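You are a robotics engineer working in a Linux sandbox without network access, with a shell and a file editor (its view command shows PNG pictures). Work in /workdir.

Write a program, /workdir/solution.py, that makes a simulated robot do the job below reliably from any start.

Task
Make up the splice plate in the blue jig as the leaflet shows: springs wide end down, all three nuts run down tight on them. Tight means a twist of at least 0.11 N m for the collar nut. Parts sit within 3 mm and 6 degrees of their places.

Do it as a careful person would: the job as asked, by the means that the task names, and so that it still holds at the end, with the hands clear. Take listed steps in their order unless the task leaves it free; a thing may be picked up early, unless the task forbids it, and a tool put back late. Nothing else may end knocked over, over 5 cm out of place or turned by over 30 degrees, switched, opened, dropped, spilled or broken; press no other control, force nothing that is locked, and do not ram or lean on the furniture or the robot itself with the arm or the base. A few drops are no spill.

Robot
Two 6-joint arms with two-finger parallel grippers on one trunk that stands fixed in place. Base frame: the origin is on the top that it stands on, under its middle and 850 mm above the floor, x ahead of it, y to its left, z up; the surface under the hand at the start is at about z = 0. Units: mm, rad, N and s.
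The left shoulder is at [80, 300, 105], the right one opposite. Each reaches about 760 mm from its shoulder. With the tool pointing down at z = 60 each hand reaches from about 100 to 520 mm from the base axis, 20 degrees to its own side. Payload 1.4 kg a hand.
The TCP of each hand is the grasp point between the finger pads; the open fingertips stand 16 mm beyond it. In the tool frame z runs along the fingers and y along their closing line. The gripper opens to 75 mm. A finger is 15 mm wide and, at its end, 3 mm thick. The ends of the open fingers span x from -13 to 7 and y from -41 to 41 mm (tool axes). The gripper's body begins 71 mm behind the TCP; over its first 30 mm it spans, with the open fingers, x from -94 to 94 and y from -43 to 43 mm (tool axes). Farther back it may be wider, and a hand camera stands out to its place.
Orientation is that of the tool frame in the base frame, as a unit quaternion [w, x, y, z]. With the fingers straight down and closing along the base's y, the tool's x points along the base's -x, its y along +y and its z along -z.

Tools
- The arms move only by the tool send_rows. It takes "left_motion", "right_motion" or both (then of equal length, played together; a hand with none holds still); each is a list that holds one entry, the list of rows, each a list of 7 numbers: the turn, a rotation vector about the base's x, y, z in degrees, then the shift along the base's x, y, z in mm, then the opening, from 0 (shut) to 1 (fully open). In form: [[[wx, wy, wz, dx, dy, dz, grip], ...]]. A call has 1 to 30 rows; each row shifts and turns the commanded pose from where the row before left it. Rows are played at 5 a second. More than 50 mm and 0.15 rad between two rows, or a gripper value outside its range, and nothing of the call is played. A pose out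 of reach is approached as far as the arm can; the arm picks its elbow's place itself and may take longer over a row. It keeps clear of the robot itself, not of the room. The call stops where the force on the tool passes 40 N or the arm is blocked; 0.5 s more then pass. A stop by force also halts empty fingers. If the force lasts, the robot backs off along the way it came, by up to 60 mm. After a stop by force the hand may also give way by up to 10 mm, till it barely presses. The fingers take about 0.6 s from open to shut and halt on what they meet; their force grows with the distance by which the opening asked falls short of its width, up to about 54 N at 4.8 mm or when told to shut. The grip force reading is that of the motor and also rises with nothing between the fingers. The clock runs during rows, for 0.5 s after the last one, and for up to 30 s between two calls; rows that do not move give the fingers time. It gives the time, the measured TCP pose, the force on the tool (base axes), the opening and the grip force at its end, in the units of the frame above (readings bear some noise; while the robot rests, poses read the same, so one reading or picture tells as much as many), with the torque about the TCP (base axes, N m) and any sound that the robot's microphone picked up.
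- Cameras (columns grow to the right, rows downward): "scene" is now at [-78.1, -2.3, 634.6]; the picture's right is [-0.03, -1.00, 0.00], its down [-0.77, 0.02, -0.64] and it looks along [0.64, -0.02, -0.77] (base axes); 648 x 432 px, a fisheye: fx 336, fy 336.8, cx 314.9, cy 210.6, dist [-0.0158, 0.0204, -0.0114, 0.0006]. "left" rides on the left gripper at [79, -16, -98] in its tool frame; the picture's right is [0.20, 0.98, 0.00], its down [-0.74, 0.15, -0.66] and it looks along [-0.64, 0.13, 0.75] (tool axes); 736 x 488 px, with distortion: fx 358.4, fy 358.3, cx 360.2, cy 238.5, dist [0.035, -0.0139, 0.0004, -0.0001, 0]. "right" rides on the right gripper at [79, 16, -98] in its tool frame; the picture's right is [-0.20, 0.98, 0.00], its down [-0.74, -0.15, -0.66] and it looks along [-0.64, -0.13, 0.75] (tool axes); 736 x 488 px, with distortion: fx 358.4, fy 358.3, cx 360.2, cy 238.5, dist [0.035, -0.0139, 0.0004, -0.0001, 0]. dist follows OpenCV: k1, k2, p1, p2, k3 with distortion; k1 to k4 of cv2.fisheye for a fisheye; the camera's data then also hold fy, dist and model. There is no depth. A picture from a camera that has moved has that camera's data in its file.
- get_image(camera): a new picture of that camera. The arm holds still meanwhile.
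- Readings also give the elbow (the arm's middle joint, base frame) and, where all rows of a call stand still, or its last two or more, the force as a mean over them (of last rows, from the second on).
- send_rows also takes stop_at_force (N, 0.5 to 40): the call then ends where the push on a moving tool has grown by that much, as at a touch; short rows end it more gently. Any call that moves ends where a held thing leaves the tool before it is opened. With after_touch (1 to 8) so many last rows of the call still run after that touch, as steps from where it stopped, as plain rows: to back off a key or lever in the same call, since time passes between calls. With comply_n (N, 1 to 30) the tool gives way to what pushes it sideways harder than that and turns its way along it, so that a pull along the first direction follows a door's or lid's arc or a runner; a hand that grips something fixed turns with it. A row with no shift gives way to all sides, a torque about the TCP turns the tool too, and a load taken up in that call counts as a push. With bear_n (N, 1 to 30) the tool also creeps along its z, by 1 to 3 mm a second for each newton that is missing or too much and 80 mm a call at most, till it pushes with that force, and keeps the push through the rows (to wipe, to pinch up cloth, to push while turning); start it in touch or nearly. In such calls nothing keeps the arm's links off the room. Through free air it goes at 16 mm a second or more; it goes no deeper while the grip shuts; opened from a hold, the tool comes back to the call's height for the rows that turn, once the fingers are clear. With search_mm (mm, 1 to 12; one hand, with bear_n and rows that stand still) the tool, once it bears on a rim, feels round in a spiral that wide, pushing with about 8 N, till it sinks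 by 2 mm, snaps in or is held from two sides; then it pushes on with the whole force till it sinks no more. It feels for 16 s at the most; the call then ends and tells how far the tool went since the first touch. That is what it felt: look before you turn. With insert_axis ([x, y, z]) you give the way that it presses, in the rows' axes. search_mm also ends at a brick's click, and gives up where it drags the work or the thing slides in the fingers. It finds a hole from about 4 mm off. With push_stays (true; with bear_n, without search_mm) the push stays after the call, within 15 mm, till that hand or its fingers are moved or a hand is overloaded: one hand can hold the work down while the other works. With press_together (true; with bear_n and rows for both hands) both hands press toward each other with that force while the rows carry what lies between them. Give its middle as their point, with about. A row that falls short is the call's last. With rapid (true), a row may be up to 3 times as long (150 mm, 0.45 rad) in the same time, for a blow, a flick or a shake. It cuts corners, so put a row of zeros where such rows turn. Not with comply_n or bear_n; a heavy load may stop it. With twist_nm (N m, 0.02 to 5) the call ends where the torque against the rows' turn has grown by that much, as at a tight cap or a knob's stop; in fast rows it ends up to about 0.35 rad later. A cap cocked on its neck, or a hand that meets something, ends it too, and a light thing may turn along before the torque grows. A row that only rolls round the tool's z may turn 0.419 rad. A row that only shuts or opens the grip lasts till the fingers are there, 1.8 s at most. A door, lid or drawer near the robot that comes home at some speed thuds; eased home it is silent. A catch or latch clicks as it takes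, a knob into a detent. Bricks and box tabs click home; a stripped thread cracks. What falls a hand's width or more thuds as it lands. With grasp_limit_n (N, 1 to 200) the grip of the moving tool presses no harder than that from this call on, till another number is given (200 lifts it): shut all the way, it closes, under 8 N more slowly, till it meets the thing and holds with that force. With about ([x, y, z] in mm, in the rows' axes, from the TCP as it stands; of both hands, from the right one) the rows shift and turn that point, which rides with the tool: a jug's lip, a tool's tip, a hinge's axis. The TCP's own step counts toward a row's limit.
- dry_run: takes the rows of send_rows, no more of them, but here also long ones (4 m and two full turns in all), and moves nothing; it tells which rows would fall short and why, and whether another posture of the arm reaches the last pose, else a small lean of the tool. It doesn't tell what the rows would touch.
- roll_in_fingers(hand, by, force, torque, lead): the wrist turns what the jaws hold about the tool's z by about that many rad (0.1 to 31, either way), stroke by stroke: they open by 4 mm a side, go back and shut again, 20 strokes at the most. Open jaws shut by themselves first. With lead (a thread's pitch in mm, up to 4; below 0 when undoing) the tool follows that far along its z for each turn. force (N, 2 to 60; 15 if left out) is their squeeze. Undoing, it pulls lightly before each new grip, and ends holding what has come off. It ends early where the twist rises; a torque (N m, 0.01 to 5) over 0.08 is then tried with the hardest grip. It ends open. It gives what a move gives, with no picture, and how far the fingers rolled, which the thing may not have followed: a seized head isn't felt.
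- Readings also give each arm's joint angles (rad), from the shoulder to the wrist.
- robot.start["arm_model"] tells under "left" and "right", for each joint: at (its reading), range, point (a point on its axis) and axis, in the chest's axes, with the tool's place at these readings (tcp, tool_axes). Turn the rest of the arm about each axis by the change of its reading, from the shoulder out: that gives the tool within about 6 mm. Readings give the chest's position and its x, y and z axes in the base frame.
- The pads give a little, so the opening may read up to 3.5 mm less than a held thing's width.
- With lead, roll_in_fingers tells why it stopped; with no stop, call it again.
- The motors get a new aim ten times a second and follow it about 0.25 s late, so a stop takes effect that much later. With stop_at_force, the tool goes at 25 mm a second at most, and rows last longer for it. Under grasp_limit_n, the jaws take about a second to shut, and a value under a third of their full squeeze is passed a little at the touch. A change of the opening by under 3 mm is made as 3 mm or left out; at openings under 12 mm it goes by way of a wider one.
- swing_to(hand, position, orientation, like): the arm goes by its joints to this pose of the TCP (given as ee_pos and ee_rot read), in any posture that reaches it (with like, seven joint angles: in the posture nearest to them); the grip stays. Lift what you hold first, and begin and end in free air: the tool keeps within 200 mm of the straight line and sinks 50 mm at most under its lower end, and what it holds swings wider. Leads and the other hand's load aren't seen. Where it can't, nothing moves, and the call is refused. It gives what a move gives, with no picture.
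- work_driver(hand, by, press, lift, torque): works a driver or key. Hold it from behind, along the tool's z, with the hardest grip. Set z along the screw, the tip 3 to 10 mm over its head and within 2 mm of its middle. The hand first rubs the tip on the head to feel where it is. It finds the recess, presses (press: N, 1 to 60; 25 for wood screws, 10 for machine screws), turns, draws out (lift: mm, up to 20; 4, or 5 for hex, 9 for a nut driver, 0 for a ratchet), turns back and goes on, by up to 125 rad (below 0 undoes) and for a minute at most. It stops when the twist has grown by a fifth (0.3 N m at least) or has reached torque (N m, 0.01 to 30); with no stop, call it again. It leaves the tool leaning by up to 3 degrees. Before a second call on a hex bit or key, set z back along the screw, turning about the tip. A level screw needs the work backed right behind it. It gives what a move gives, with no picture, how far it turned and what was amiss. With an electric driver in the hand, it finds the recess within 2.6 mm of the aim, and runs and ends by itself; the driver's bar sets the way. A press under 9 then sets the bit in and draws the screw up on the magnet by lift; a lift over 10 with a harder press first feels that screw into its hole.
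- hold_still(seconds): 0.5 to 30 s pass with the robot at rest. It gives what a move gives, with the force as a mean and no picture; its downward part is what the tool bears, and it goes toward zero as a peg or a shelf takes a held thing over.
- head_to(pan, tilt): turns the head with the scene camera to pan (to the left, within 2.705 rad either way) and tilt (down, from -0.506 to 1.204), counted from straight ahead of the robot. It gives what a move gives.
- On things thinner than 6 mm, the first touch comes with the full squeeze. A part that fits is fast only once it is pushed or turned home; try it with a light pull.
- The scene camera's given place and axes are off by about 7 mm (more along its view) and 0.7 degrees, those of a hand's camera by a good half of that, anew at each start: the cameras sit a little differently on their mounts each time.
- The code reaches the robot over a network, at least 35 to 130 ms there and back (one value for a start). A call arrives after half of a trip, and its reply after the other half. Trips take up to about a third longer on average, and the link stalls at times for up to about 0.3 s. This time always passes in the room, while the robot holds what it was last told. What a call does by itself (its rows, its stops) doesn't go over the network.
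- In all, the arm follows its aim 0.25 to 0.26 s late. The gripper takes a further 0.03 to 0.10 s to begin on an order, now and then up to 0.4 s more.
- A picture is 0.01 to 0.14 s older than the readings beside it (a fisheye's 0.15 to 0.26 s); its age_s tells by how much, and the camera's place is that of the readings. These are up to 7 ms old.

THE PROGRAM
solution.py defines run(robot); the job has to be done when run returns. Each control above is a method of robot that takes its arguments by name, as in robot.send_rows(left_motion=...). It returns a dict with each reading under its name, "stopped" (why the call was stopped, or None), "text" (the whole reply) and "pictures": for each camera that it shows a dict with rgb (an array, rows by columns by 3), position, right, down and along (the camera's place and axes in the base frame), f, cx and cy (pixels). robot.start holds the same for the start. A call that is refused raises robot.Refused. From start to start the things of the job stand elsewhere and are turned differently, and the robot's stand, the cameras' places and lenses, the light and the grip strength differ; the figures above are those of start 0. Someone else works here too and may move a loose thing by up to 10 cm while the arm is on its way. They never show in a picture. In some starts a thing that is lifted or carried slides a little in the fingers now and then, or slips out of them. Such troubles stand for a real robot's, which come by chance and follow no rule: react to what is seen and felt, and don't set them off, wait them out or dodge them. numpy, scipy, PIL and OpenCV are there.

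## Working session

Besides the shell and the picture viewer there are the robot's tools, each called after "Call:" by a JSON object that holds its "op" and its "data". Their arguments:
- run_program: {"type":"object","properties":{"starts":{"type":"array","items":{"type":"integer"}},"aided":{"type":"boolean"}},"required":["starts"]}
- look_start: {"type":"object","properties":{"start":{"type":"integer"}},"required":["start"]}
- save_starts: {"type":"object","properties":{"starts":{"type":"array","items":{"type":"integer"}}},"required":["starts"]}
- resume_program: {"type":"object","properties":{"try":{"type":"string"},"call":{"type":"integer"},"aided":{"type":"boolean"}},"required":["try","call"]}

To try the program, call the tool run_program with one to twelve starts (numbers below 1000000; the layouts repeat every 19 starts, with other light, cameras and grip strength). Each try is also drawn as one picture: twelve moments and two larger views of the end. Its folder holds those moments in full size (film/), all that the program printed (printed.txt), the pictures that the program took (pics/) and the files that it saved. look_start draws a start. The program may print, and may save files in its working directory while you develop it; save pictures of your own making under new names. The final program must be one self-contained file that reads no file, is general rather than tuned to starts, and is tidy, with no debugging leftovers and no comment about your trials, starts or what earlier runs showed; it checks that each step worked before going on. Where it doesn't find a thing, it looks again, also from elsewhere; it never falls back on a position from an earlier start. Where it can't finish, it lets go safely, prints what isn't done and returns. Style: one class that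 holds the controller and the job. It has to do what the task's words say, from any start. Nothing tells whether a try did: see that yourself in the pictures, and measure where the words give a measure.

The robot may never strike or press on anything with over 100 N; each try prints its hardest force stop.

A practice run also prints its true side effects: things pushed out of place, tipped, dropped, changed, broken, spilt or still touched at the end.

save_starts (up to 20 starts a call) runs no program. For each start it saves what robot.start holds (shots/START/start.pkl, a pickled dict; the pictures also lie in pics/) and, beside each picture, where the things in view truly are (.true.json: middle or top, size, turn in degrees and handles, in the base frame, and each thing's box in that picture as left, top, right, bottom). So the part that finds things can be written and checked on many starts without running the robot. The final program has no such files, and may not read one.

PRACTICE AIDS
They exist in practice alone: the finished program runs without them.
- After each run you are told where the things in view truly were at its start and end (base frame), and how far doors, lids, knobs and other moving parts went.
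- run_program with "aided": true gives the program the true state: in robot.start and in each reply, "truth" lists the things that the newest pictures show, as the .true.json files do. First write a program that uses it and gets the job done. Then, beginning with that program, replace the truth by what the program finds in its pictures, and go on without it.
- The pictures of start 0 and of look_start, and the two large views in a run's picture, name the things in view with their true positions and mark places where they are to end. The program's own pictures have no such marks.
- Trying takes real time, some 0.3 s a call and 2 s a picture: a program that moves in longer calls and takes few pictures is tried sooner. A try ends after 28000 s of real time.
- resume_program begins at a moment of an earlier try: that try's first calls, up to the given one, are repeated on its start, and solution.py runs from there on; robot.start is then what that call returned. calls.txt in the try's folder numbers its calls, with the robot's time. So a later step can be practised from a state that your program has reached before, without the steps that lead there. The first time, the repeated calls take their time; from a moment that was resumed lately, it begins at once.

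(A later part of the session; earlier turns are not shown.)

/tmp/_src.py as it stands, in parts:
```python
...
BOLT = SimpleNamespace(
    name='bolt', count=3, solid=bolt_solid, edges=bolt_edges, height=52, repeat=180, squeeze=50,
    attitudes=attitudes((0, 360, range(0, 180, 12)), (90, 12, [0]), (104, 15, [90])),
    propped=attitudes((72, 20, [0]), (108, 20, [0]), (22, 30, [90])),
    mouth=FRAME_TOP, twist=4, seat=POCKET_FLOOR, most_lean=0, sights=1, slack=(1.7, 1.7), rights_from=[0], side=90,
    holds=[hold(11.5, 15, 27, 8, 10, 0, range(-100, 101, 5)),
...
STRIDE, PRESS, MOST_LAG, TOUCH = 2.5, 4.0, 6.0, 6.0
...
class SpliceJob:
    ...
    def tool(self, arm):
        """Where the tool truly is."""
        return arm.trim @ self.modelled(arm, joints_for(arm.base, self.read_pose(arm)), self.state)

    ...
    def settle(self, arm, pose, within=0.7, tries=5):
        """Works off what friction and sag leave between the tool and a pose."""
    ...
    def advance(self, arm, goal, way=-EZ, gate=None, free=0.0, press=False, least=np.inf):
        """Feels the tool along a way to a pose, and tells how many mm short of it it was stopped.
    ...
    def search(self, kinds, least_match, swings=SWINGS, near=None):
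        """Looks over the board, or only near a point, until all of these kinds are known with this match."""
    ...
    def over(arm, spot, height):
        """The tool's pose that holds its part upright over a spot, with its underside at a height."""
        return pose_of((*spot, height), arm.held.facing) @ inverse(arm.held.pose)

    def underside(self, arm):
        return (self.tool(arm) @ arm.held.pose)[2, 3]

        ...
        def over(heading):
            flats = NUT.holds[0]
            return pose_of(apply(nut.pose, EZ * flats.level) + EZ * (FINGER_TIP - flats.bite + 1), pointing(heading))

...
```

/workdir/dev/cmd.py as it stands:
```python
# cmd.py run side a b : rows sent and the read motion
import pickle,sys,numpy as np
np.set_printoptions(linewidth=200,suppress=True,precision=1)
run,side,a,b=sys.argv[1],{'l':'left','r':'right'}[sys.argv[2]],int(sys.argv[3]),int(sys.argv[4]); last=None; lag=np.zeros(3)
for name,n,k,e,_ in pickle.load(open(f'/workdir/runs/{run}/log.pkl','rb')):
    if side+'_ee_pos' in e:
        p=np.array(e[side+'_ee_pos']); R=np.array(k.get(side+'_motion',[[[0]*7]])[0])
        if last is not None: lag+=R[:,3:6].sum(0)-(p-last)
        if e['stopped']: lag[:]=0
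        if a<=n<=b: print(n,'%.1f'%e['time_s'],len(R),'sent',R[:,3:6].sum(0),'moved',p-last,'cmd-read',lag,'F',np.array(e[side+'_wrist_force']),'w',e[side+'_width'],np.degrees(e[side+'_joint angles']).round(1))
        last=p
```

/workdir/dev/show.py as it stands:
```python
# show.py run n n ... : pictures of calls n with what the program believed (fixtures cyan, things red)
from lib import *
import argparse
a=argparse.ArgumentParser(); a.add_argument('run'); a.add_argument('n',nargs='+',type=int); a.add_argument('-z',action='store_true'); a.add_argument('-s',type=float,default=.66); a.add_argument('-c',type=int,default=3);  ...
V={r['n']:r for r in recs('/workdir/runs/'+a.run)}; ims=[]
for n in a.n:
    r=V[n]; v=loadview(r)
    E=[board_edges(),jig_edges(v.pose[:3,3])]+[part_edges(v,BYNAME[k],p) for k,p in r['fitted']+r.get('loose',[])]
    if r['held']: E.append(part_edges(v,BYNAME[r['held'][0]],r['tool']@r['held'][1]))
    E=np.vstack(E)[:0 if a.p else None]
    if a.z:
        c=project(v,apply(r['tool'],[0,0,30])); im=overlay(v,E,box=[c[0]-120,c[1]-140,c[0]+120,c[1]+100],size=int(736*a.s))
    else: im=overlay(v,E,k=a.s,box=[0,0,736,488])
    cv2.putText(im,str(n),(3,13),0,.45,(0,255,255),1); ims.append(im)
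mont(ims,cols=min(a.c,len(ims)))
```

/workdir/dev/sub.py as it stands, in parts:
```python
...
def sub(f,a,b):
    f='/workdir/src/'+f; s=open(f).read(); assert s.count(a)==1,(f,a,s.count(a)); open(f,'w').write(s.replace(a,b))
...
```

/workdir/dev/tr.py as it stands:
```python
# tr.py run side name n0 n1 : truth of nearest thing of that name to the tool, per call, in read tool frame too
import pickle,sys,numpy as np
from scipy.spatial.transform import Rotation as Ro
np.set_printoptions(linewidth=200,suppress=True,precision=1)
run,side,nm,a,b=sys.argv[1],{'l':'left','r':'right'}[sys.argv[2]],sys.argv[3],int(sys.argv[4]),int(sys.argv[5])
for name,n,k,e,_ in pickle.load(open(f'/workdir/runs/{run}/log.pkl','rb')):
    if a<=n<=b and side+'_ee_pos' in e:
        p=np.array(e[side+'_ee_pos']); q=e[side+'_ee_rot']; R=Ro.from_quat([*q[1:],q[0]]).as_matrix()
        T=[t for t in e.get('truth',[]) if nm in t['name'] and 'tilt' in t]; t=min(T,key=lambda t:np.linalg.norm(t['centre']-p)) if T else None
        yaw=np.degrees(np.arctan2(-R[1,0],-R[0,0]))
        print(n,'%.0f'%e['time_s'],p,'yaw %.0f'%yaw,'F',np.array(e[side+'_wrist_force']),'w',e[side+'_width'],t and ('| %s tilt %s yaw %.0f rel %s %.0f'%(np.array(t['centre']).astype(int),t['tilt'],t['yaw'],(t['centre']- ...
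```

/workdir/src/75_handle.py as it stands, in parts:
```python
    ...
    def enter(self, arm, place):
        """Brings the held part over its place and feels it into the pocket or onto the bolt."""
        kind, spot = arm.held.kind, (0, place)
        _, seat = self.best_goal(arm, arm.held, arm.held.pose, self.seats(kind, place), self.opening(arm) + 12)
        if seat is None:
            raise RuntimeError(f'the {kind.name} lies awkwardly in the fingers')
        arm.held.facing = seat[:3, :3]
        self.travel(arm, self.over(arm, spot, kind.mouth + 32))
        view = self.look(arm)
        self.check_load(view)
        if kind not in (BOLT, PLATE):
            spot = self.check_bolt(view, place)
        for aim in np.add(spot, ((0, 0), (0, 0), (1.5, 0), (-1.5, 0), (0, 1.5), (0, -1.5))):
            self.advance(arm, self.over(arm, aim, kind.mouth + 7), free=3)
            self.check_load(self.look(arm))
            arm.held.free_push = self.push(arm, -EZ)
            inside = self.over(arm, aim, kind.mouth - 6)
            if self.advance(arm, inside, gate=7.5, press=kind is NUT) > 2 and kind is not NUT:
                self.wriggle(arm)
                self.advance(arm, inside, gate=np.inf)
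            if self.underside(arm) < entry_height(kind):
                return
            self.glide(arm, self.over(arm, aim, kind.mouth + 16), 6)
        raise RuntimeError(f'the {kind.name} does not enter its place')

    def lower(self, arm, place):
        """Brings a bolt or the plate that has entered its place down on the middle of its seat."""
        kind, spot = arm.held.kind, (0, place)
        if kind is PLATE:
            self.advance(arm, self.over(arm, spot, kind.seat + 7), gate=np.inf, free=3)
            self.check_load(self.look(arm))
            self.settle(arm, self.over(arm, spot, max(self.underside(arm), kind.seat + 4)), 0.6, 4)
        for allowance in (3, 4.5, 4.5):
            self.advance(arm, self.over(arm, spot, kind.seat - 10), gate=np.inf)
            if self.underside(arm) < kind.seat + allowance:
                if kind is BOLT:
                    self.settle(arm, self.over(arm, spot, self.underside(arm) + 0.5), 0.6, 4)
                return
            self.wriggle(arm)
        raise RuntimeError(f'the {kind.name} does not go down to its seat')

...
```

View /workdir/v/a.png

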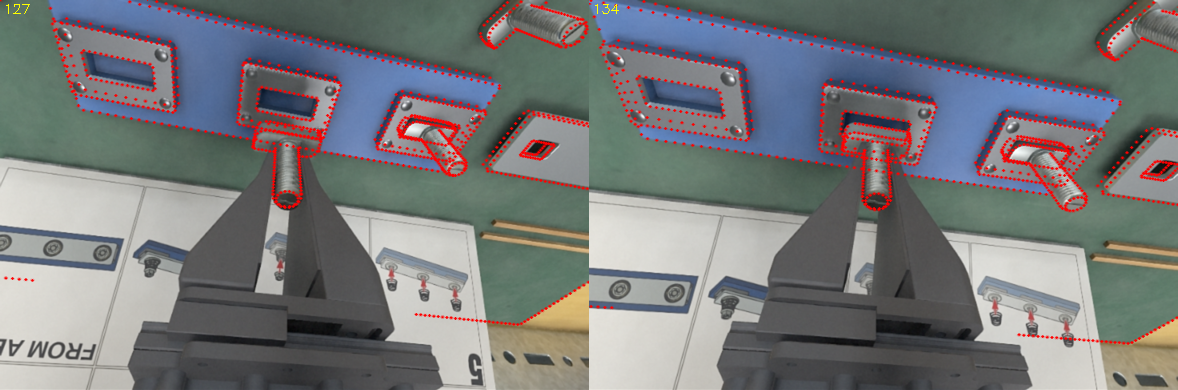

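```bash
cd /workdir/runs; for r in 017 018; do for d in ${r}_start*; do grep -n -B1 -A1 "WRIGGLE" $d/dev.txt | grep -v '^--' | sed "s/^/${d#*start} /" | cut -c1-120; done; done | head -150
```

```text
100 87- 267 t462  adv 9 short 5.0 miss [-1.1 -0.1  5.3] F [-3.5, -0.3, 0.1]
100 88: 269 t469  WRIGGLE 35.3 -> 30.7
100 89- 270 t469  adv 1 short 0.3 miss [ 0.1 -0.2  0.3] F [-1.7, -0.6, -1.3]
100 281- 665 t983  adv 3 short 6.3 miss [0.7 0.4 6.3] F [0.7, 3.7, 9.0]
100 282: 666 t989  WRIGGLE 78.3 -> 78.1
100 283- 667 t992  roll -214 True tool [ -4.7 100.7  98.8] w 20.0 F [1.7, 0.7, 8.0] Tz 0.02
100 304- 716 t1064  adv 5 short 4.7 miss [ 1.  -0.3  4.7] F [0.8, 3.4, 11.2]
100 305: 717 t1070  WRIGGLE 76.7 -> 76.7
100 306- 718 t1074  roll -215 True tool [ -0.7 101.7  97.2] w 20.0 F [2.9, 0.3, 9.0] Tz 0.06
100 360- 849 t1309  adv 7 short 5.8 miss [ 0.7 -0.2  5.8] F [1.7, 1.9, 9.2]
100 361: 850 t1315  WRIGGLE 77.8 -> 76.9
100 362- 851 t1319  roll -226 True tool [-6.1  6.2 98. ] w 20.0 F [-0.3, 1.1, 8.9] Tz 0.03
100 384- 902 t1387  adv 7 short 6.9 miss [-0.  -0.2  6.9] F [2.4, 2.4, 4.3]
100 385: 903 t1393  WRIGGLE 78.9 -> 78.8
100 386- 904 t1397  roll -225 True tool [-1.3  1.2 98.7] w 20.0 F [2.7, 2.0, 3.3] Tz 0.03
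100 425-1007 t1576  adv 8 short 5.5 miss [-1.  -0.4  5.5] F [2.8, 0.6, 7.9]
100 426:1008 t1582  WRIGGLE 77.5 -> 76.7
100 427-1009 t1585  roll -185 True tool [ -7.8 -95.6  98.3] w 20.0 F [-1.1, 0.8, 6.8] Tz 0.03
100 449-1058 t1655  adv 5 short 5.4 miss [-0.1 -0.5  5.4] F [0.9, 2.1, 10.2]
100 450:1059 t1661  WRIGGLE 77.4 -> 77.1
100 451-1060 t1664  roll -187 True tool [  0.5 -98.6  97.9] w 19.6 F [0.5, -1.5, 8.1] Tz 0.08
103 272- 659 t1154  adv 4 short 5.8 miss [0.6 0.5 5.8] F [3.2, 0.4, 11.3]
103 273: 660 t1159  WRIGGLE 77.8 -> 77.6
103 274- 661 t1163  roll -185 True tool [ 0.5 99.9 98.5] w 19.8 F [-0.4, -1.9, 8.5] Tz 0.05
103 323- 784 t1378  adv 4 short 5.8 miss [-0.9  0.7  5.8] F [1.5, 0.2, 7.6]
103 324: 785 t1384  WRIGGLE 77.8 -> 78.0
103 325- 786 t1387  roll -201 True tool [-0.1  0.5 98.4] w 19.8 F [0.1, -1.7, 6.4] Tz 0.05
103 374- 914 t1591  adv 9 short 4.0 miss [ 0.7 -1.   4. ] F [-0.1, 1.5, 11.1]
103 375: 915 t1596  WRIGGLE 76.0 -> 75.4
103 376- 916 t1601  roll -210 True tool [-10.  -97.9  98.1] w 19.8 F [-1.1, 2.3, 11.3] Tz 0.05
103 409- 986 t1704  adv 5 short 5.4 miss [ 0.4 -0.4  5.4] F [-0.2, 4.3, 11.1]
103 410: 987 t1709  WRIGGLE 77.5 -> 77.2
103 411- 988 t1713  roll -213 True tool [  0.5 -99.5  97.5] w 19.8 F [2.1, 0.2, 8.7] Tz 0.07
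106 517-1167 t1497  adv 6 short 6.4 miss [ 0.2 -0.3  6.4] F [2.6, -0.5, 4.4]
106 518:1168 t1503  WRIGGLE 78.4 -> 78.1
106 519-1169 t1507  roll -222 True tool [ 0.2 99.7 98.6] w 19.8 F [0.2, -3.1, 6.8] Tz 0.07
106 567-1291 t1714  adv 5 short 5.4 miss [-1.4 -0.6  5.4] F [3.9, 0.2, 12.4]
106 568:1292 t1720  WRIGGLE 77.5 -> 77.3
106 569-1293 t1723  roll -182 True tool [ 1.6  0.7 96.9] w 19.8 F [0.1, -1.5, 10.0] Tz 0.04
106 639-1467 t2008  adv 7 short 5.7 miss [-0.8 -0.1  5.7] F [2.6, -1.9, 9.0]
106 640:1468 t2014  WRIGGLE 77.7 -> 77.4
106 641-1469 t2017  roll -193 True tool [  1.2 -99.1  98.5] w 19.8 F [-0.6, -2.0, 8.6] Tz 0.04
108 311- 775 t1092  adv 6 short 3.7 miss [-0.7  0.5  3.7] F [2.2, -1.3, 11.2]
108 312: 776 t1098  WRIGGLE 75.7 -> 75.7
108 313- 777 t1101  roll -203 True tool [  1.1 101.4  98. ] w 19.8 F [0.5, -1.0, 8.2] Tz 0.02
108 351- 881 t1282  adv 7 short 6.1 miss [0.6 0.5 6.1] F [0.8, 4.4, 7.5]
108 352: 882 t1287  WRIGGLE 78.1 -> 78.1
108 353- 883 t1291  roll -211 True tool [-0.9 -1.9 98.4] w 19.8 F [1.9, 1.0, 6.7] Tz 0.05
108 393- 993 t1483  adv 7 short 4.7 miss [ 1.9 -1.3  4.7] F [0.2, 1.2, 13.7]
108 394: 994 t1488  WRIGGLE 76.7 -> 76.2
108 395- 995 t1493  roll -223 True tool [ -8.4 -98.1  97.1] w 19.8 F [-0.3, 0.4, 9.5] Tz 0.05
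108 417-1050 t1569  adv 7 short 4.8 miss [ 0.5 -0.2  4.8] F [0.6, 1.8, 10.2]
108 418:1051 t1574  WRIGGLE 76.8 -> 76.5
108 419-1052 t1578  roll -223 True tool [   0.8 -100.3   95.5] w 19.8 F [2.4, 0.1, 8.0] Tz 0.08
109 383- 821 t1073  adv 5 short 3.2 miss [ 1.1 -0.3  3.2] F [1.3, 2.1, 14.6]
109 384: 822 t1078  WRIGGLE 75.2 -> 74.8
109 385- 823 t1082  roll -217 True tool [  0.7 100.3  95.3] w 19.9 F [-0.2, -3.1, 11.9] Tz 0.05
109 434- 951 t1294  adv 6 short 5.1 miss [-0.9 -0.1  5.1] F [2.6, -1.0, 10.8]
109 435: 952 t1300  WRIGGLE 77.1 -> 76.7
109 436- 953 t1303  roll -189 True tool [ 2.1  2.  96.2] w 19.9 F [-3.5, -1.5, 12.1] Tz 0.06
109 485-1081 t1524  adv 6 short 4.8 miss [-1.6  1.2  4.8] F [-0.1, 2.0, 8.0]
109 486:1082 t1529  WRIGGLE 76.8 -> 76.6
109 487-1083 t1532  roll -203 True tool [   1.8 -101.2   96.1] w 19.9 F [-1.5, -1.6, 7.7] Tz 0.05
111 258- 679 t1078  adv 11 short 11.4 miss [-0.5 -2.1 11.4] F [2.8, 6.0, 0.8]
111 259: 681 t1084  WRIGGLE 83.4 -> 83.2
111 260- 688 t1089  adv 7 short -0.1 miss [-2.1 -3.7 -0.1] F [0.5, 0.4, 1.4]
111 285- 743 t1166  adv 5 short 4.3 miss [ 0.  -0.1  4.3] F [1.8, 0.8, 6.1]
111 286: 744 t1171  WRIGGLE 76.3 -> 76.1
111 287- 745 t1175  roll -226 True tool [  0.7 100.7  97.3] w 19.8 F [-1.1, -3.2, 6.0] Tz 0.04
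111 336- 873 t1385  adv 5 short 2.9 miss [-0.6 -0.5  2.9] F [-1.7, 4.3, 9.8]
111 337: 874 t1391  WRIGGLE 74.9 -> 74.5
111 338- 875 t1394  roll -184 True tool [ 1.   0.1 96. ] w 19.8 F [-0.3, -1.4, 12.5] Tz 0.06
111 386-1002 t1609  adv 5 short 4.6 miss [-0.2  0.   4.6] F [2.7, -1.1, 7.3]
111 387:1003 t1615  WRIGGLE 76.6 -> 76.3
111 388-1004 t1618  roll -199 True tool [ -0.3 -99.7  96.7] w 19.8 F [-0.3, -1.6, 8.1] Tz 0.07
113 263- 644 t926  adv 5 short 3.4 miss [ 0.2 -0.7  3.4] F [1.9, 2.3, 11.7]
113 264: 645 t932  WRIGGLE 75.4 -> 73.8
113 265- 646 t936  roll -210 True tool [  0.  100.8  96.6] w 19.6 F [-2.2, -0.4, 11.1] Tz 0.05
113 313- 773 t1150  adv 4 short 4.6 miss [-0.4 -0.6  4.6] F [0.4, 0.3, 10.3]
113 314: 774 t1156  WRIGGLE 76.6 -> 76.5
113 315- 775 t1159  roll -178 True tool [ 0.6  0.3 96.8] w 20.0 F [-0.3, -1.6, 8.8] Tz 0.06
113 398-1003 t1505  adv 5 short 4.9 miss [-1.2 -0.4  4.9] F [3.6, -0.1, 11.0]
113 399:1004 t1511  WRIGGLE 76.9 -> 76.4
113 400-1005 t1514  roll -192 True tool [  1.3 -98.8  96.7] w 19.6 F [-4.5, 0.4, 8.2] Tz 0.07
90 39-  79 t202  adv 7 short 2.2 miss [ 0.2 -0.3  1.1] F [-2.6, 0.2, -2.5]
90 40:  81 t208  WRIGGLE 31.1 -> 27.8
90 41-  81 t208  adv 0 short -2.2 miss [ 0.7 -0.1 -2.2] F [-1.4, -0.8, -2.1]
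90 84- 190 t335  adv 9 short 3.5 miss [-0.9  0.3  3.9] F [0.0, 1.6, 4.9]
90 85: 192 t341  WRIGGLE 33.9 -> 33.8
90 86- 195 t344  adv 3 short 3.0 miss [-2.8  0.4  3.3] F [-0.9, 2.9, 8.7]
90 89- 207 t353  adv 7 short 3.3 miss [-0.7  0.5  3.7] F [0.2, 0.0, 6.4]
90 90: 209 t360  WRIGGLE 33.7 -> 33.2
90 91- 212 t362  adv 3 short 2.5 miss [-1.1  0.3  2.9] F [0.6, 1.1, 11.2]
90 302- 646 t927  adv 6 short 4.3 miss [-0.5 -0.4  4.3] F [1.3, 1.4, 8.0]
90 303: 647 t932  WRIGGLE 76.3 -> 76.0
90 304- 648 t936  roll -217 True tool [  0.9 100.5  96.7] w 20.0 F [0.4, -1.4, 5.6] Tz 0.05
90 352- 773 t1145  adv 6 short 5.3 miss [-0.2 -0.2  5.3] F [1.5, -0.2, 10.4]
90 353: 774 t1151  WRIGGLE 77.3 -> 76.3
90 354- 775 t1154  roll -187 True tool [ 1.4  0.7 96.6] w 20.0 F [-2.6, -1.8, 10.0] Tz 0.04
90 402- 903 t1370  adv 6 short 3.5 miss [-0.4  0.2  3.5] F [1.8, 0.6, 16.9]
90 403: 904 t1375  WRIGGLE 75.5 -> 75.5
90 404- 905 t1378  roll -205 True tool [ -0.5 -99.8  96.3] w 20.0 F [-4.2, 0.8, 16.0] Tz 0.04
94 265- 596 t802  adv 5 short 3.6 miss [-0.5  0.4  3.6] F [1.6, 0.8, 11.3]
94 266: 597 t808  WRIGGLE 75.6 -> 75.1
94 267- 598 t812  roll -213 True tool [  0.8 101.1  96.9] w 19.8 F [-0.1, -1.2, 10.7] Tz 0.07
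94 315- 728 t1024  adv 4 short 3.5 miss [-0.1 -0.4  3.5] F [3.0, 0.0, 6.7]
94 316: 729 t1030  WRIGGLE 75.5 -> 75.4
94 317- 730 t1033  roll -178 True tool [ 0.6  0.5 96.9] w 19.8 F [0.9, -1.7, 5.9] Tz 0.05
94 377- 897 t1295  adv 6 short 4.3 miss [-1.4 -0.8  4.3] F [3.1, -0.8, 12.2]
94 378: 898 t1301  WRIGGLE 76.3 -> 75.9
94 379- 899 t1304  roll -195 True tool [  0.7 -99.5  96.7] w 19.8 F [-0.4, -1.7, 10.1] Tz 0.06
95 256- 596 t832  adv 4 short 6.4 miss [-0.1 -0.1  6.4] F [1.9, -0.3, 6.5]
95 257: 597 t837  WRIGGLE 78.5 -> 78.4
95 258- 598 t840  roll -179 True tool [  0.6 101.5  99.3] w 19.8 F [-0.9, -0.4, 6.7] Tz 0.05
95 309- 730 t1066  adv 7 short 6.9 miss [-0.4 -1.   6.9] F [1.7, -0.1, 6.1]
95 310: 731 t1072  WRIGGLE 78.9 -> 78.5
95 311- 732 t1075  roll -196 True tool [  1.8   1.6 102.2] w 19.8 F [-1.1, -2.7, 8.8] Tz 0.05
95 360- 864 t1294  adv 6 short 4.9 miss [-2.6  0.7  4.9] F [2.4, -0.2, 11.5]
95 361: 865 t1300  WRIGGLE 76.9 -> 76.7
95 362- 866 t1304  roll -205 True tool [   3.9 -100.4   98.4] w 19.9 F [-0.8, -2.1, 12.4] Tz 0.04
96 319- 787 t1139  adv 5 short 2.3 miss [0.3 0.4 2.3] F [2.2, 0.2, 15.1]
96 320: 788 t1145  WRIGGLE 74.3 -> 74.7
96 321- 789 t1148  roll -177 True tool [  0.7 101.3  95.9] w 19.6 F [-1.8, -1.7, 16.8] Tz 0.05
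96 371- 921 t1370  adv 8 short 4.6 miss [-0.3  0.3  4.6] F [2.0, -1.2, 9.7]
96 372: 922 t1376  WRIGGLE 76.6 -> 76.4
96 373- 923 t1379  roll -196 True tool [ 1.   1.7 98.8] w 19.9 F [-2.7, -1.9, 13.7] Tz 0.08
96 410-1029 t1561  adv 7 short 5.7 miss [ 1.3 -0.6  5.7] F [-0.2, 0.8, 12.7]
96 411:1030 t1567  WRIGGLE 77.7 -> 76.3
96 412-1031 t1570  roll -217 True tool [ -2.7 -98.8  99.4] w 19.9 F [2.9, -0.3, 10.6] Tz 0.07
97 75- 271 t537  adv 4 short 2.6 miss [-1.2  3.9  3.5] F [-2.2, 4.4, -2.8]
97 76: 273 t543  WRIGGLE 33.5 -> 28.1
97 77- 273 t543  adv 0 short -1.9 miss [ 1.4  0.7 -1.9] F [1.8, -5.0, -0.4]
97 273- 731 t1136  adv 8 short 5.6 miss [-1.5  1.1  5.6] F [1.9, -0.7, 8.6]
97 274: 732 t1142  WRIGGLE 77.6 -> 77.2
97 275- 733 t1145  roll -192 True tool [ 2.8 98.2 97.7] w 19.9 F [-2.4, -0.7, 12.9] Tz 0.09
97 403- 985 t1517  adv 8 short -0.2 miss [ 0.2  0.1 -0.2] F [-0.6, 0.4, 1.9]
97 404: 986 t1522  WRIGGLE 71.8 -> 70.1
97 405- 987 t1526  roll -194 True tool [ -2.2 101.   95.4] w 19.9 F [2.1, -1.2, 1.1] Tz 0.06
109 51- 140 t285  adv 6 short 2.4 miss [-0.3  0.6  2.8] F [-0.2, 0.2, 2.7]
109 52: 142 t291  WRIGGLE 32.8 -> 32.3
109 53- 146 t294  adv 4 short 1.4 miss [-2.4 -0.5  1.8] F [-1.1, 1.6, 12.2]
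109 54- 151 t298  adv 5 short 11.8 miss [-4.4  0.4 13.8] F [1.3, 0.2, 24.6]
109 55: 153 t305  WRIGGLE 29.8 -> 28.6
109 56- 156 t307  adv 3 short 11.7 miss [-6.6  1.  12. ] F [-0.7, 1.6, 29.4]
109 93- 243 t431  adv 4 short 11.0 miss [-4.8  1.5 10.4] F [-3.5, 0.7, -1.7]
109 94: 245 t437  WRIGGLE 40.4 -> 37.3
109 95- 250 t441  adv 5 short 2.7 miss [-7.3  2.   3.5] F [-3.9, 2.3, 4.7]
109 98- 267 t455  adv 11 short 3.2 miss [-4.8  1.8  4. ] F [-6.1, 1.0, 1.2]
109 99: 269 t461  WRIGGLE 34.0 -> 33.6
109 100- 273 t464  adv 4 short 2.6 miss [-5.   0.9  3.1] F [-5.0, 2.5, 9.0]
```

```bash
cd /workdir/dev; export OMP_NUM_THREADS=1 OPENBLAS_NUM_THREADS=1; sed -n 84,112p ../runs/018_start109/dev.txt | cut -c1-190; python cmd.py 018_start109 l 232 258 | cut -c1-200; python tr.py 018_start109 l bolt 232 258 | cut -c1-220;  python show.py 018_start109 239 256 -s .8
```

```text
 216 t400 ATTEMPT bolt 0.0 cpu 118
 216 t400  plan bolt 0.0 ('left', 'lean', 0, 'lvl', 27, 'bite', 8, 'open', 30.5, 'give', 0.0, 'direct')
 218 t404  locate 1.00 bolt [-67.1 269.9  38.3] lean 1.0 yaw 120 | true [-68. 269.  38.] tilt 0 yaw -59.0
 220 t407  locate 1.00 bolt [-67.1 270.   38.5] lean 0.8 yaw 120 | true [-68. 269.  38.] tilt 0 yaw -59.0
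 227 t413  adv 7 short 0.1 miss [0.1 0.3 0.1] F [0.7, 0.2, 1.1]
 228 t415  width 10.5
 231 t422  load 0.60 d [-0.  0. -1.  0.  0. -1.] bolt [-2.1 -0.6 98.9] lean 0.7 yaw 90 | true [ -4.  -1. 101.] tilt 1 yaw -89.0 jump [ 0.6 -0.3  0.1]
 238 t427  adv 7 short 1.2 miss [-0.7 -0.3  1.3] F [-2.7, 1.5, 4.1]
 239 t427  load 0.53 d [ 0. -0. -0. -0. -0.  1.] bolt [-0.8  0.3 70.7] lean 0.3 yaw 89 | true [-3.  0. 73.] tilt 0 yaw -90.0 jump [0.1 0.7 0.1]
 243 t431  adv 4 short 11.0 miss [-4.8  1.5 10.4] F [-3.5, 0.7, -1.7]
 245 t437  WRIGGLE 40.4 -> 37.3
 250 t441  adv 5 short 2.7 miss [-7.3  2.   3.5] F [-3.9, 2.3, 4.7]
 255 t446  adv 4 short 1.6 miss [ 5.2 -1.4  2.2] F [-0.5, 0.7, 3.9]
 256 t446  load 0.58 d [ 0. -0. -0.  0.  0. -1.] bolt [ 7.2 -1.7 71.5] lean 2.3 yaw 91 | true [ 5. -2. 73.] tilt 2 yaw -89.0 jump [ 1.9 -0.2 -0. ]
 267 t455  adv 11 short 3.2 miss [-4.8  1.8  4. ] F [-6.1, 1.0, 1.2]
 269 t461  WRIGGLE 34.0 -> 33.6
 273 t464  adv 4 short 2.6 miss [-5.   0.9  3.1] F [-5.0, 2.5, 9.0]
 278 t469  adv 4 short 0.7 miss [10.7 -4.7  2.2] F [3.6, -0.3, 12.6]
 279 t469  load 0.53 d [-0. -0. -0. -0. -0.  0.] bolt [13.5 -4.9 71.4] lean 3.8 yaw 90 | true [12. -5. 73.] tilt 3 yaw -90.0 jump [0.6 0.1 0.2]
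 287 t475  adv 8 short 0.2 miss [ 0.6 -0.2  0.2] F [-0.7, 1.2, 1.2]
 291 t479  adv 4 short 8.1 miss [ 2.2 -0.   8.3] F [-0.2, 0.5, 6.0]
 298 t487  let go bolt [ 1.1 -0.1 50.7] lean 0.5 yaw 90 | true [ 0. -1. 52.] tilt 0 yaw -90.0
 299 t487  seat 0.57 bolt [ 0.4 -0.4 52. ] lean 0.4 yaw 89 | true [ 0. -1. 52.] tilt 0 yaw -90.0
 299 t487  merged 0.57 bolt [ 0.4 -0.4 52. ] lean 0.4 yaw 89 | true [ 0. -1. 52.] tilt 0 yaw -90.0
 299 t487 FITTED bolt 0.0 [('bolt', [0, -1, 52], 0, -90)]
CHECKPOINT bolt-100 300
 300 t488 ATTEMPT bolt -100.0 cpu 121
 300 t488 search {} ['bolt']
 314 t528  note 0.46 bolt [52.2 -2.7 26.5] lean 112.3 yaw 89 | true [52. -3. 26.] tilt 111 yaw -90.0
232 422.7 1 sent [ 1.1  0.4 -7.9] moved [ 0.4  0.1 -8.5] cmd-read [  4.6 -13.   -9. ] F [-1.3 -0.9  1.3] w 10.5 [ 28.4  -8.3   0.  118.1  68.8  92.6  26.3]
233 423.5 1 sent [ 0.9  0.3 -7.9] moved [ 1.5  0.1 -7.6] cmd-read [  4.  -12.8  -9.3] F [0.4 0.3 1.6] w 10.5 [ 28.3  -8.1   0.  119.7  66.7  92.6  26.1]
234 424.2 1 sent [ 0.   0.2 -7.5] moved [-0.6  0.2 -8.2] cmd-read [  4.6 -12.7  -8.6] F [ 1.2 -0.8 -0.1] w 10.5 [ 28.3  -8.2   0.  121.6  64.7  92.6  26. ]
235 425.0 1 sent [ 0.3  0.1 -2.5] moved [ 1.2  0.4 -2.1] cmd-read [  3.8 -13.   -9. ] F [ 0.1 -1.6  1.4] w 10.5 [ 28.1  -8.2   0.  122.   64.   92.6  25.8]
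236 425.8 1 sent [-0.3 -0.1 -2.5] moved [-0.4  0.6 -1.9] cmd-read [  3.8 -13.7  -9.7] F [ 0.  -1.8  3.6] w 10.5 [ 28.   -8.2   0.  122.5  63.6  92.4  25.5]
237 426.6 1 sent [-0.1 -0.4 -1.4] moved [-0.8 -0.8 -0.4] cmd-read [  4.5 -13.3 -10.6] F [ 1.5 -0.6  9. ] w 10.5 [ 28.2  -8.1   0.  122.5  63.5  92.4  25.5]
238 427.4 1 sent [0.  0.  1.6] moved [-0.1 -0.3  0.1] cmd-read [  4.6 -13.   -9.2] F [-2.7  1.5  4.1] w 10.5 [ 28.3  -8.    0.  122.5  63.6  92.4  25.5]
240 428.5 1 sent [ 0.5 -0.2 -2.5] moved [-0.2 -0.2 -0.6] cmd-read [  5.2 -13.  -11.1] F [-1.6  1.8  8.2] w 10.5 [ 28.4  -7.4   0.  122.2  63.9  92.4  25.5]
241 429.3 1 sent [ 0.6 -0.1 -2.5] moved [-2.3  1.5 -2.9] cmd-read [  8.1 -14.6 -10.7] F [-0.4  0.9  4.7] w 10.5 [ 28.2  -7.    0.  122.6  64.   92.2  25.5]
242 430.0 1 sent [ 1.8 -0.9 -2.4] moved [-0.8 -0.1 -0.5] cmd-read [ 10.7 -15.4 -12.6] F [ 1.3 -1.9 12.2] w 10.5 [ 28.1  -7.4   0.  123.   63.7  92.2  25.8]
243 430.8 1 sent [0. 0. 3.] moved [-0.9  0.1 -0.6] cmd-read [ 11.6 -15.5  -8.9] F [-3.5  0.7 -1.7] w 10.5 [ 28.2  -7.5   0.  123.2  63.7  92.1  25.8]
244 436.4 25 sent [ 0.  0. -4.] moved [-1.7 -0.2 -3.4] cmd-read [ 13.3 -15.3  -9.5] F [-1.7 -0.4  2.3] w 10.5 [ 28.6  -7.3   0.  123.9  63.1  92.3  26.1]
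245 437.2 1 sent [0.  0.  0.5] moved [0.  0.  0.2] cmd-read [ 13.3 -15.3  -9.2] F [ 0.7 -1.1  2.2] w 10.5 [ 28.6  -7.4   0.  123.9  63.1  92.3  26.1]
246 438.0 1 sent [ 1.1 -0.2 -2.5] moved [ 0.1  0.3 -0.5] cmd-read [ 14.3 -15.8 -11.2] F [-2.  -0.5  4. ] w 10.5 [ 28.5  -7.3   0.  124.   63.   92.3  26.1]
247 438.8 1 sent [ 1.1 -0.3 -2.5] moved [-0.8  0.2 -2.2] cmd-read [ 16.2 -16.3 -11.5] F [-2.4 -0.6  4.2] w 10.5 [ 28.5  -7.    0.  124.3  62.8  92.2  26.1]
248 439.5 1 sent [ 1.2 -0.3 -2.5] moved [-0.5  0.2 -1.4] cmd-read [ 17.9 -16.8 -12.5] F [-2.4 -0.2  7.7] w 10.5 [ 28.2  -6.9   0.  124.6  62.5  91.9  26.1]
249 440.3 1 sent [ 1.3 -0.3 -2.4] moved [-0.1  0.3 -0.6] cmd-read [ 19.3 -17.5 -14.4] F [ 1.1  0.9 19.4] w 10.5 [ 28.1  -6.9   0.  124.7  62.4  91.8  25.9]
250 441.1 1 sent [0.  0.  4.4] moved [ 0.3 -0.2  0.8] cmd-read [ 19.  -17.3 -10.8] F [-3.9  2.3  4.7] w 10.5 [ 28.1  -6.9   0.  124.6  62.5  91.8  25.9]
251 442.5 4 sent [ 7.8 -2.2 18.9] moved [22.2 -6.4 15.1] cmd-read [  4.6 -13.1  -6.9] F [-0.3  0.3 -1.3] w 10.5 [ 28.2  -7.3   0.  120.8  61.9  93.6  25.9]
252 443.2 1 sent [-8.   2.3 -2.8] moved [-3.5  1.  -1.7] cmd-read [  0.1 -11.8  -8.1] F [ 1.7 -0.4 -0.7] w 10.5 [ 28.3  -7.7   0.  121.5  61.9  93.4  26. ]
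253 444.0 1 sent [-6.   1.7 -2.8] moved [-3.6  1.3 -0.7] cmd-read [ -2.3 -11.4 -10.2] F [ 2.6 -0.6  5.8] w 10.5 [ 28.4  -7.7   0.  121.8  62.5  93.3  26.1]
254 444.9 1 sent [-4.1  1.  -2.3] moved [-1.1  0.5 -0.8] cmd-read [ -5.3 -10.8 -11.6] F [ 2.6  0.1 16.9] w 10.5 [ 28.2  -8.    0.  122.1  62.4  93.1  26.2]
255 445.7 1 sent [0.  0.  3.3] moved [-0.8 -0.3  0.6] cmd-read [ -4.5 -10.5  -8.9] F [-0.5  0.7  3.9] w 10.5 [ 28.3  -8.    0.  122.   62.6  93.1  26.2]
257 446.8 1 sent [-4.   1.  -2.7] moved [-9.7  1.7 -2.1] cmd-read [  1.3 -11.2  -9.6] F [ 0.  -0.2  0.7] w 10.5 [ 28.4  -7.6   0.  122.6  64.1  92.1  26.1]
258 447.6 1 sent [ 1.4  0.1 -2.5] moved [-1.   1.5 -2.3] cmd-read [  3.6 -12.6  -9.7] F [-0.3 -0.9  1.3] w 10.5 [ 28.2  -7.3   0.  122.9  64.   91.9  25.4]
232 423 [229.3 194.7  97.7] yaw -2 F [-1.3 -0.9  1.3] w 10.5 | [226 199  93] tilt 1 yaw -89 rel [3.6 4.  4.7] -87 
233 424 [230.8 194.8  90.1] yaw -2 F [0.4 0.3 1.6] w 10.5 | [228 199  85] tilt 1 yaw -89 rel [3.2 4.  5.1] -87 
234 424 [230.2 195.   81.9] yaw -2 F [ 1.2 -0.8 -0.1] w 10.5 | [227 199  77] tilt 1 yaw -90 rel [3.6 3.7 4.8] -88 
235 425 [231.4 195.4  79.8] yaw -2 F [ 0.1 -1.6  1.4] w 10.5 | [228 199  75] tilt 1 yaw -90 rel [3.8 3.3 4.7] -88 
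236 426 [231.  196.   77.9] yaw -2 F [ 0.  -1.8  3.6] w 10.5 | [227 200  73] tilt 0 yaw -90 rel [4.4 3.7 4.8] -88 
237 427 [230.2 195.2  77.5] yaw -3 F [ 1.5 -0.6  9. ] w 10.5 | [227 200  73] tilt 0 yaw -90 rel [3.6 4.5 4.4] -87 
238 427 [230.1 194.9  77.6] yaw -3 F [-2.7  1.5  4.1] w 10.5 | [227 200  73] tilt 0 yaw -90 rel [3.6 4.8 4.5] -87 
240 428 [229.9 194.7  77. ] yaw -3 F [-1.6  1.8  8.2] w 10.5 | [227 200  72] tilt 1 yaw -90 rel [3.4 5.  5. ] -87 
241 429 [227.6 196.2  74.1] yaw -3 F [-0.4  0.9  4.7] w 10.5 | [224 200  70] tilt 2 yaw -90 rel [3.9 3.5 4.1] -87 
242 430 [226.8 196.1  73.6] yaw -2 F [ 1.3 -1.9 12.2] w 10.5 | [224 200  69] tilt 1 yaw -90 rel [3.1 3.6 4.6] -88 
243 431 [225.9 196.2  73. ] yaw -2 F [-3.5  0.7 -1.7] w 10.5 | [222 200  68] tilt 1 yaw -90 rel [4.2 3.5 5. ] -88 
244 436 [224.2 196.   69.6] yaw -2 F [-1.7 -0.4  2.3] w 10.5 | [220 200  65] tilt 2 yaw -90 rel [4.5 3.7 4.6] -88 
245 437 [224.2 196.   69.8] yaw -2 F [ 0.7 -1.1  2.2] w 10.5 | [220 200  65] tilt 2 yaw -90 rel [4.5 3.7 4.8] -88 
246 438 [224.3 196.3  69.3] yaw -2 F [-2.  -0.5  4. ] w 10.5 | [220 200  65] tilt 2 yaw -90 rel [4.6 3.4 4.3] -88 
247 439 [223.5 196.5  67.1] yaw -2 F [-2.4 -0.6  4.2] w 10.5 | [220 200  63] tilt 2 yaw -90 rel [3.7 3.2 4.2] -88 
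248 440 [223.  196.7  65.7] yaw -2 F [-2.4 -0.2  7.7] w 10.5 | [219 200  62] tilt 2 yaw -90 rel [4.2 3.  3.7] -88 
249 440 [222.9 197.   65.1] yaw -2 F [ 1.1  0.9 19.4] w 10.5 | [219 200  61] tilt 2 yaw -90 rel [4.1 2.7 4.1] -88 
250 441 [223.2 196.8  65.9] yaw -2 F [-3.9  2.3  4.7] w 10.5 | [219 200  62] tilt 2 yaw -90 rel [4.4 2.9 3.9] -88 
251 442 [245.4 190.4  81. ] yaw -2 F [-0.3  0.3 -1.3] w 10.5 | [242 195  75] tilt 3 yaw -90 rel [4.2 4.3 5.7] -88 
252 443 [241.9 191.4  79.3] yaw -2 F [ 1.7 -0.4 -0.7] w 10.5 | [239 197  74] tilt 3 yaw -89 rel [3.6 5.4 5.1] -87 
253 444 [238.3 192.7  78.6] yaw -2 F [ 2.6 -0.6  5.8] w 10.5 | [236 198  73] tilt 2 yaw -89 rel [2.9 5.1 5.5] -87 
254 445 [237.2 193.2  77.8] yaw -2 F [ 2.6  0.1 16.9] w 10.5 | [236 198  73] tilt 2 yaw -89 rel [1.7 4.6 4.8] -87 
255 446 [236.4 192.9  78.4] yaw -2 F [-0.5  0.7  3.9] w 10.5 | [236 198  73] tilt 2 yaw -89 rel [1.  5.  5.4] -87 
257 447 [226.7 194.6  76.3] yaw -2 F [ 0.  -0.2  0.7] w 10.5 | [225 200  71] tilt 1 yaw -89 rel [2.1 5.2 5.4] -87 
258 448 [225.7 196.1  74. ] yaw -3 F [-0.3 -0.9  1.3] w 10.5 | [223 200  69] tilt 1 yaw -90 rel [3.  3.6 5. ] -87 
```

View /workdir/v/a.png

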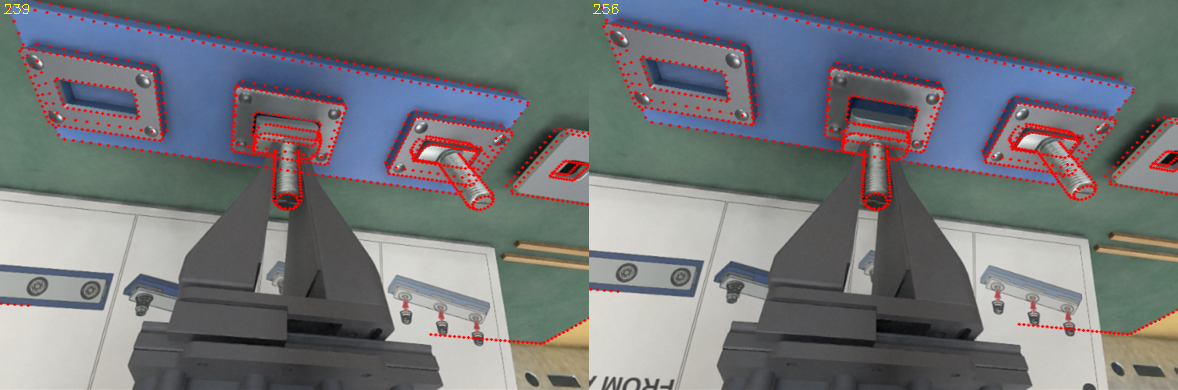

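```bash
cd /workdir/runs; python - <<'E'
import glob,re,numpy as np
R={'bolt':[], 'plate':[]}
for f in sorted(glob.glob('01[5-8]_start*/dev.txt')):
    L=open(f).read().split('\n'); direct=False
    for i,l in enumerate(L):
        if ' plan ' in l: direct='direct' in l
        m=re.search(r'let go (bolt|plate)',l)
        if m and direct:
            a=[x for x in L[max(0,i-3):i] if ' adv ' in x]
            if a:
                mm=re.search(r'short (\S+) miss \[(.*?)\] F \[(.*?)\]',a[-1]); v=np.array(mm.group(2).split(),float)
                R[m.group(1)].append((*v,float(mm.group(3).split(',')[2]),f[:14]))
for k,v in R.items():
    A=np.array([x[:4] for x in v]); print(k,len(A),'x',np.percentile(A[:,0],[0,2,10,50,90,98,100]),'z-10',np.percentile(A[:,2]-10,[0,2,10,50,90,98,100]),'Fz',np.percentile(A[:,3],[0,10,50,90,100]))
    print([x for x in v if abs(x[0])>3 or x[2]>13])
E
```

```text
bolt 148 x [-6.6   -1.706 -0.8   -0.2    0.6    1.1    2.2  ] z-10 [-3.3   -2.612 -1.6   -0.1    1.5    2.6    4.5  ] Fz [-2.9   0.77  5.8   9.09 29.4 ]
[(np.float64(-0.5), np.float64(0.1), np.float64(14.5), 5.0, '016_start94/de'), (np.float64(-6.6), np.float64(1.0), np.float64(12.0), 29.4, '018_start109/d')]
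plate 63 x [-1.1   -0.776 -0.38   0.1    0.58   0.8    0.8  ] z-10 [-1.1   -0.652 -0.28   0.5    2.36   3.252  3.4  ] Fz [-7.   -5.36 -0.1   3.4  11.1 ]
[(np.float64(0.4), np.float64(-0.1), np.float64(13.1), 3.9, '017_start109/d'), (np.float64(0.3), np.float64(0.2), np.float64(13.3), 2.3, '017_start109/d'), (np.float64(0.5), np.float64(1.7), np.float64(13.4), 11.1, '018_start115/d')]
```

```bash
cd /workdir/dev; export OMP_NUM_THREADS=1 OPENBLAS_NUM_THREADS=1; cat sub.py; python - <<'E'
from sub import *
sub('75_handle', """                self.advance(arm, inside, gate=np.inf)
""", """                self.advance(arm, inside, gate=np.inf, least=arm.held.free_push)
""")
sub('75_handle', """            self.advance(arm, self.over(arm, spot, kind.seat - 10), gate=np.inf)
            if self.underside(arm) < kind.seat + allowance:
                if kind is BOLT:
                    self.settle(arm, self.over(arm, spot, self.underside(arm) + 0.5), 0.6, 4)
                return
""", """            self.advance(arm, self.over(arm, spot, kind.seat - 10), gate=np.inf, least=arm.held.free_push + TOUCH)
            aside, _, height = (self.tool(arm) @ arm.held.pose)[:3, 3]
            if abs(aside) > 3.5:
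                break
            if height < kind.seat + allowance:
                if kind is BOLT:
                    self.settle(arm, self.over(arm, spot, height + 0.5), 0.6, 4)
                return
""")
E
cd ..; dev/build.sh dev/e7.py; cd dev; python names.py; python fake.py 2>&1 | tail -8 | cut -c1-200; cat ../src/30_vision.py | head -130
```

```text
import re
def sub(f,a,b):
    f='/workdir/src/'+f; s=open(f).read(); assert s.count(a)==1,(f,a,s.count(a)); open(f,'w').write(s.replace(a,b))
def func(f,name,text,indent='    '):
    """replaces a whole function/method (with its decorator)"""
    f='/workdir/src/'+f; s=open(f).read()
    m=re.search(r'^(%s@\w+.*\n)?%sdef %s\(.*?(?=^\n+%s(def |@|# -)|^\n\n\S|\Z)'%(indent,indent,name,indent),s,flags=re.S|re.M) if False else None
    L=s.split('\n'); i=[k for k,l in enumerate(L) if l.startswith(f'{indent}def {name}(')]; assert len(i)==1,(f,name); i=i[0]; j=i+1
    while j<len(L) and (not L[j].strip() or L[j].startswith(indent+' ')): j+=1
    while not L[j-1].strip(): j-=1
    if L[i-1].startswith(indent+'@'): i-=1
    new=text.strip('\n').split('\n') if text else []
    if not text: j+=1 if indent else 2
    open(f,'w').write('\n'.join(L[:i]+new+L[j:]))
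2252 solution.py
undefined set()
unused {'_', '_view', '__init__', '_eye'}
self.? set()
attrs never read {None}
detour {'self'}
check_nut {'self'}
long []
washer 100.0 (0, -3) left lean 0 line [0.26 0.97] [  0.  100.   60.8] 55 -> the washer has not stayed at its place 16
washer 100.0 (-2, 2) left lean 0 line [0.26 0.97] [  0.  100.   60.8] 55 -> the washer has not stayed at its place 16
washer 0.0 (2, 2) left lean 0 line [0. 1.] [ 0.   0.  60.8] 55 -> the washer has not stayed at its place 16
washer 0.0 (0, -3) left lean 0 line [0. 1.] [ 0.   0.  60.8] 55 -> the washer has not stayed at its place 16
washer 0.0 (-2, 2) left lean 0 line [0. 1.] [ 0.   0.  60.8] 55 -> the washer has not stayed at its place 16
washer -100.0 (2, 2) left lean 0 line [-0.26  0.97] [   0.  -100.    60.8] 55 -> the washer has not stayed at its place 16
washer -100.0 (0, -3) left lean 0 line [-0.26  0.97] [   0.  -100.    60.8] 55 -> the washer has not stayed at its place 16
washer -100.0 (-2, 2) left lean 0 line [-0.26  0.97] [   0.  -100.    60.8] 55 -> the washer has not stayed at its place 16
# --------------------------------------------------------------------------------------- vision

EDGE_WEIGHT, SIZE_DOUBT = 0.5, 0.013
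# The weights of a match for a part that does not stand upright.
FALLEN, PROPPED = 0.95, 0.92


def make_view(picture, pose):
    """A picture with its camera's pose and the maps that outlines are matched against."""
    rgb = np.asarray(picture['rgb'], np.float32)
    log = np.log(cv2.GaussianBlur(rgb, (0, 0), 0.7) + 25)
    gx, gy = cv2.Sobel(log, -1, 1, 0, scale=1 / 8), cv2.Sobel(log, -1, 0, 1, scale=1 / 8)
    energy = (gx * gx + gy * gy).sum(2)
    floor = max(0.02, 3 * np.sqrt(np.median(energy)))
    grain = np.dstack([(gx * gx - gy * gy).sum(2), 2 * (gx * gy).sum(2)]) / (energy + floor ** 2)[..., None]
    return SimpleNamespace(
        pose=pose, log=log, floor=floor, grain=grain, soft_grain=cv2.GaussianBlur(grain, (0, 0), 1.0),
        focal=np.array([picture['f'], picture.get('fy', picture['f'])]),
        centre=np.array([picture['cx'], picture['cy']]),
        dist=np.array(picture.get('dist', np.zeros(5)), float),
        fisheye=picture.get('model') == 'fisheye', clear=np.ones(log.shape[:2], np.uint8))


def camera_pose(picture):
    axes = np.array([picture['right'], picture['down'], picture['along']], float).T
    return pose_of(picture['position'], Rotation.from_matrix(axes).as_matrix())


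def project(view, points):
    """The pixels of points; those far outside the field of view land outside the picture."""
    local = apply(inverse(view.pose), points)
    x, y = (local[..., i] / np.maximum(local[..., 2], 1.0) for i in (0, 1))
    r2 = x * x + y * y
    if view.fisheye:
        radius = np.sqrt(r2) + 1e-9
        angle = np.arctan(radius)
        gain = angle * np.polyval(np.r_[view.dist[3::-1], 1], angle ** 2) / radius
        return np.stack([x * gain, y * gain], -1) * view.focal + view.centre
    k1, k2, p1, p2, k3 = view.dist
    x, y, r2 = np.clip(x, -5, 5), np.clip(y, -5, 5), np.minimum(r2, 2.5)
    gain = 1 + r2 * (k1 + r2 * (k2 + r2 * k3))
    return np.stack([x * gain + 2 * p1 * x * y + p2 * (r2 + 2 * x * x),
                     y * gain + p1 * (r2 + 2 * y * y) + 2 * p2 * x * y], -1) * view.focal + view.centre


def back_project(view, pixel, height):
    """The point at this height that a hand camera sees at a pixel."""
    matrix = np.array([[view.focal[0], 0, view.centre[0]], [0, view.focal[1], view.centre[1]], EZ])
    ideal = cv2.undistortPoints(np.array([[pixel]], float), matrix, view.dist).ravel()
    ray = view.pose[:3, :3] @ np.r_[ideal, 1]
    return view.pose[:3, 3] + ray * (height - view.pose[2, 3]) / min(ray[2], -1e-3)


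def sample(image, pixels):
    """The image's values at a two-dimensional array of pixels; zero outside the image."""
    return cv2.remap(image, pixels.astype(np.float32), None, cv2.INTER_LINEAR)


def in_sight(view, pixels):
    column, row = np.round(pixels).astype(int).T
    height, width = view.clear.shape
    inside = (column > 3) & (column < width - 4) & (row > 3) & (row < height - 4)
    inside[inside] = view.clear[row[inside], column[inside]] > 0
    return inside


def blueness(view):
    return np.clip((view.log[..., 2] - np.maximum(view.log[..., 0], view.log[..., 1]) - 0.08) / 0.25, 0, 1)


def greenness(view):
    red, green, blue = np.moveaxis(view.log, -1, 0)
    return np.clip(np.minimum(green - red - 0.05, green - blue + 0.03) / 0.12, 0, 1)


def steeliness(view):
    warmth = np.clip((view.log[..., 0] - view.log[..., 2] - 0.25) / 0.2, 0, 1)
    return (1 - np.max([greenness(view), blueness(view), warmth], 0)) * view.clear


def trace(view, edges):
    """The edge points in sight, with their pixels and the edges' normals in the picture."""
    pixels = project(view, edges[:, :3])
    seen = in_sight(view, pixels)
    edges, pixels = edges[seen], pixels[seen]
    along = unit(project(view, edges[:, :3] + 0.5 * edges[:, 3:]) - pixels)
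    return edges, pixels, np.c_[-along[:, 1], along[:, 0]]


def grain_match(grain, pixels, normals):
    """For each row of pixels, how well the picture's edges run across the normals (-1 to 1)."""
    values = sample(grain, pixels)
    return values[..., 0] * (normals[:, 0] ** 2 - normals[:, 1] ** 2) + values[..., 1] * 2 * normals.prod(1)


def support(view, edges):
    """How well the edges in sight match the picture: in the mean, and in their worst direction."""
    shown, pixels, normals = trace(view, edges)
    if len(shown) < 8:
        return 0.0, 0.0
    match = grain_match(view.grain, pixels[None], normals)[0]
    weights = (circle(1, 0, 16)[:8, :2] @ normals.T) ** 4
    worst = (weights @ match / (weights.sum(1) + 1)).min()
    return np.array([match.mean(), worst]) * min(1, 0.3 + len(shown) / len(edges))


def find_edges(view, edges, reach, shade=None):
    """Seeks the picture's edge across each edge point, within reach pixels.

    With a shade map the edge must be a step of that map, down toward the right of its direction.
    Returns the points, the distances to the edges found and their gradients by the points' places.
    """
    edges, pixels, normals = trace(view, edges)
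    if len(edges) == 0:
        return np.zeros((0, 3)), np.zeros(0), np.zeros((0, 3))
    points = edges[:, :3]
    gradient = np.stack([((project(view, points + 0.2 * axis) - pixels) * normals).sum(1) / 0.2
                         for axis in np.eye(3)], -1)
    offsets = np.arange(-reach - 1.0, reach + 1.1, 0.5 if reach < 6 else 1.0)
    across = pixels[:, None] + offsets[:, None] * normals[:, None]
    image = view.log if shade is None else shade[..., None]
    ahead, aside = 0.8 * normals[:, None], normals[:, None, ::-1] * [1.1, -1.1]
    rise = sum(sample(image, across + k * aside + ahead) - sample(image, across + k * aside - ahead)
               for k in (-1, 0, 1)) / 4.8
    if shade is None:
        strength, least = np.linalg.norm(rise, axis=2), view.floor
    else:
        strength, least = -np.sign((np.cross(edges[:, 3:], EZ) * gradient).sum(1))[:, None] * rise, 0.08
    before, peak, after = strength[:, :-2], strength[:, 1:-1], strength[:, 2:]
    merit = (np.minimum(peak, 3 * least) * ((peak > before) & (peak >= after) & (peak > least))Traceback (most recent call last):
  File "<stdin>", line 2, in <module>
  File "/workdir/dev/sub.py", line 3, in sub
    f='/workdir/src/'+f; s=open(f).read(); assert s.count(a)==1,(f,a,s.count(a)); open(f,'w').write(s.replace(a,b))
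                           ~~~~^^^
FileNotFoundError: [Errno 2] No such file or directory: '/workdir/src/75_handle'
```

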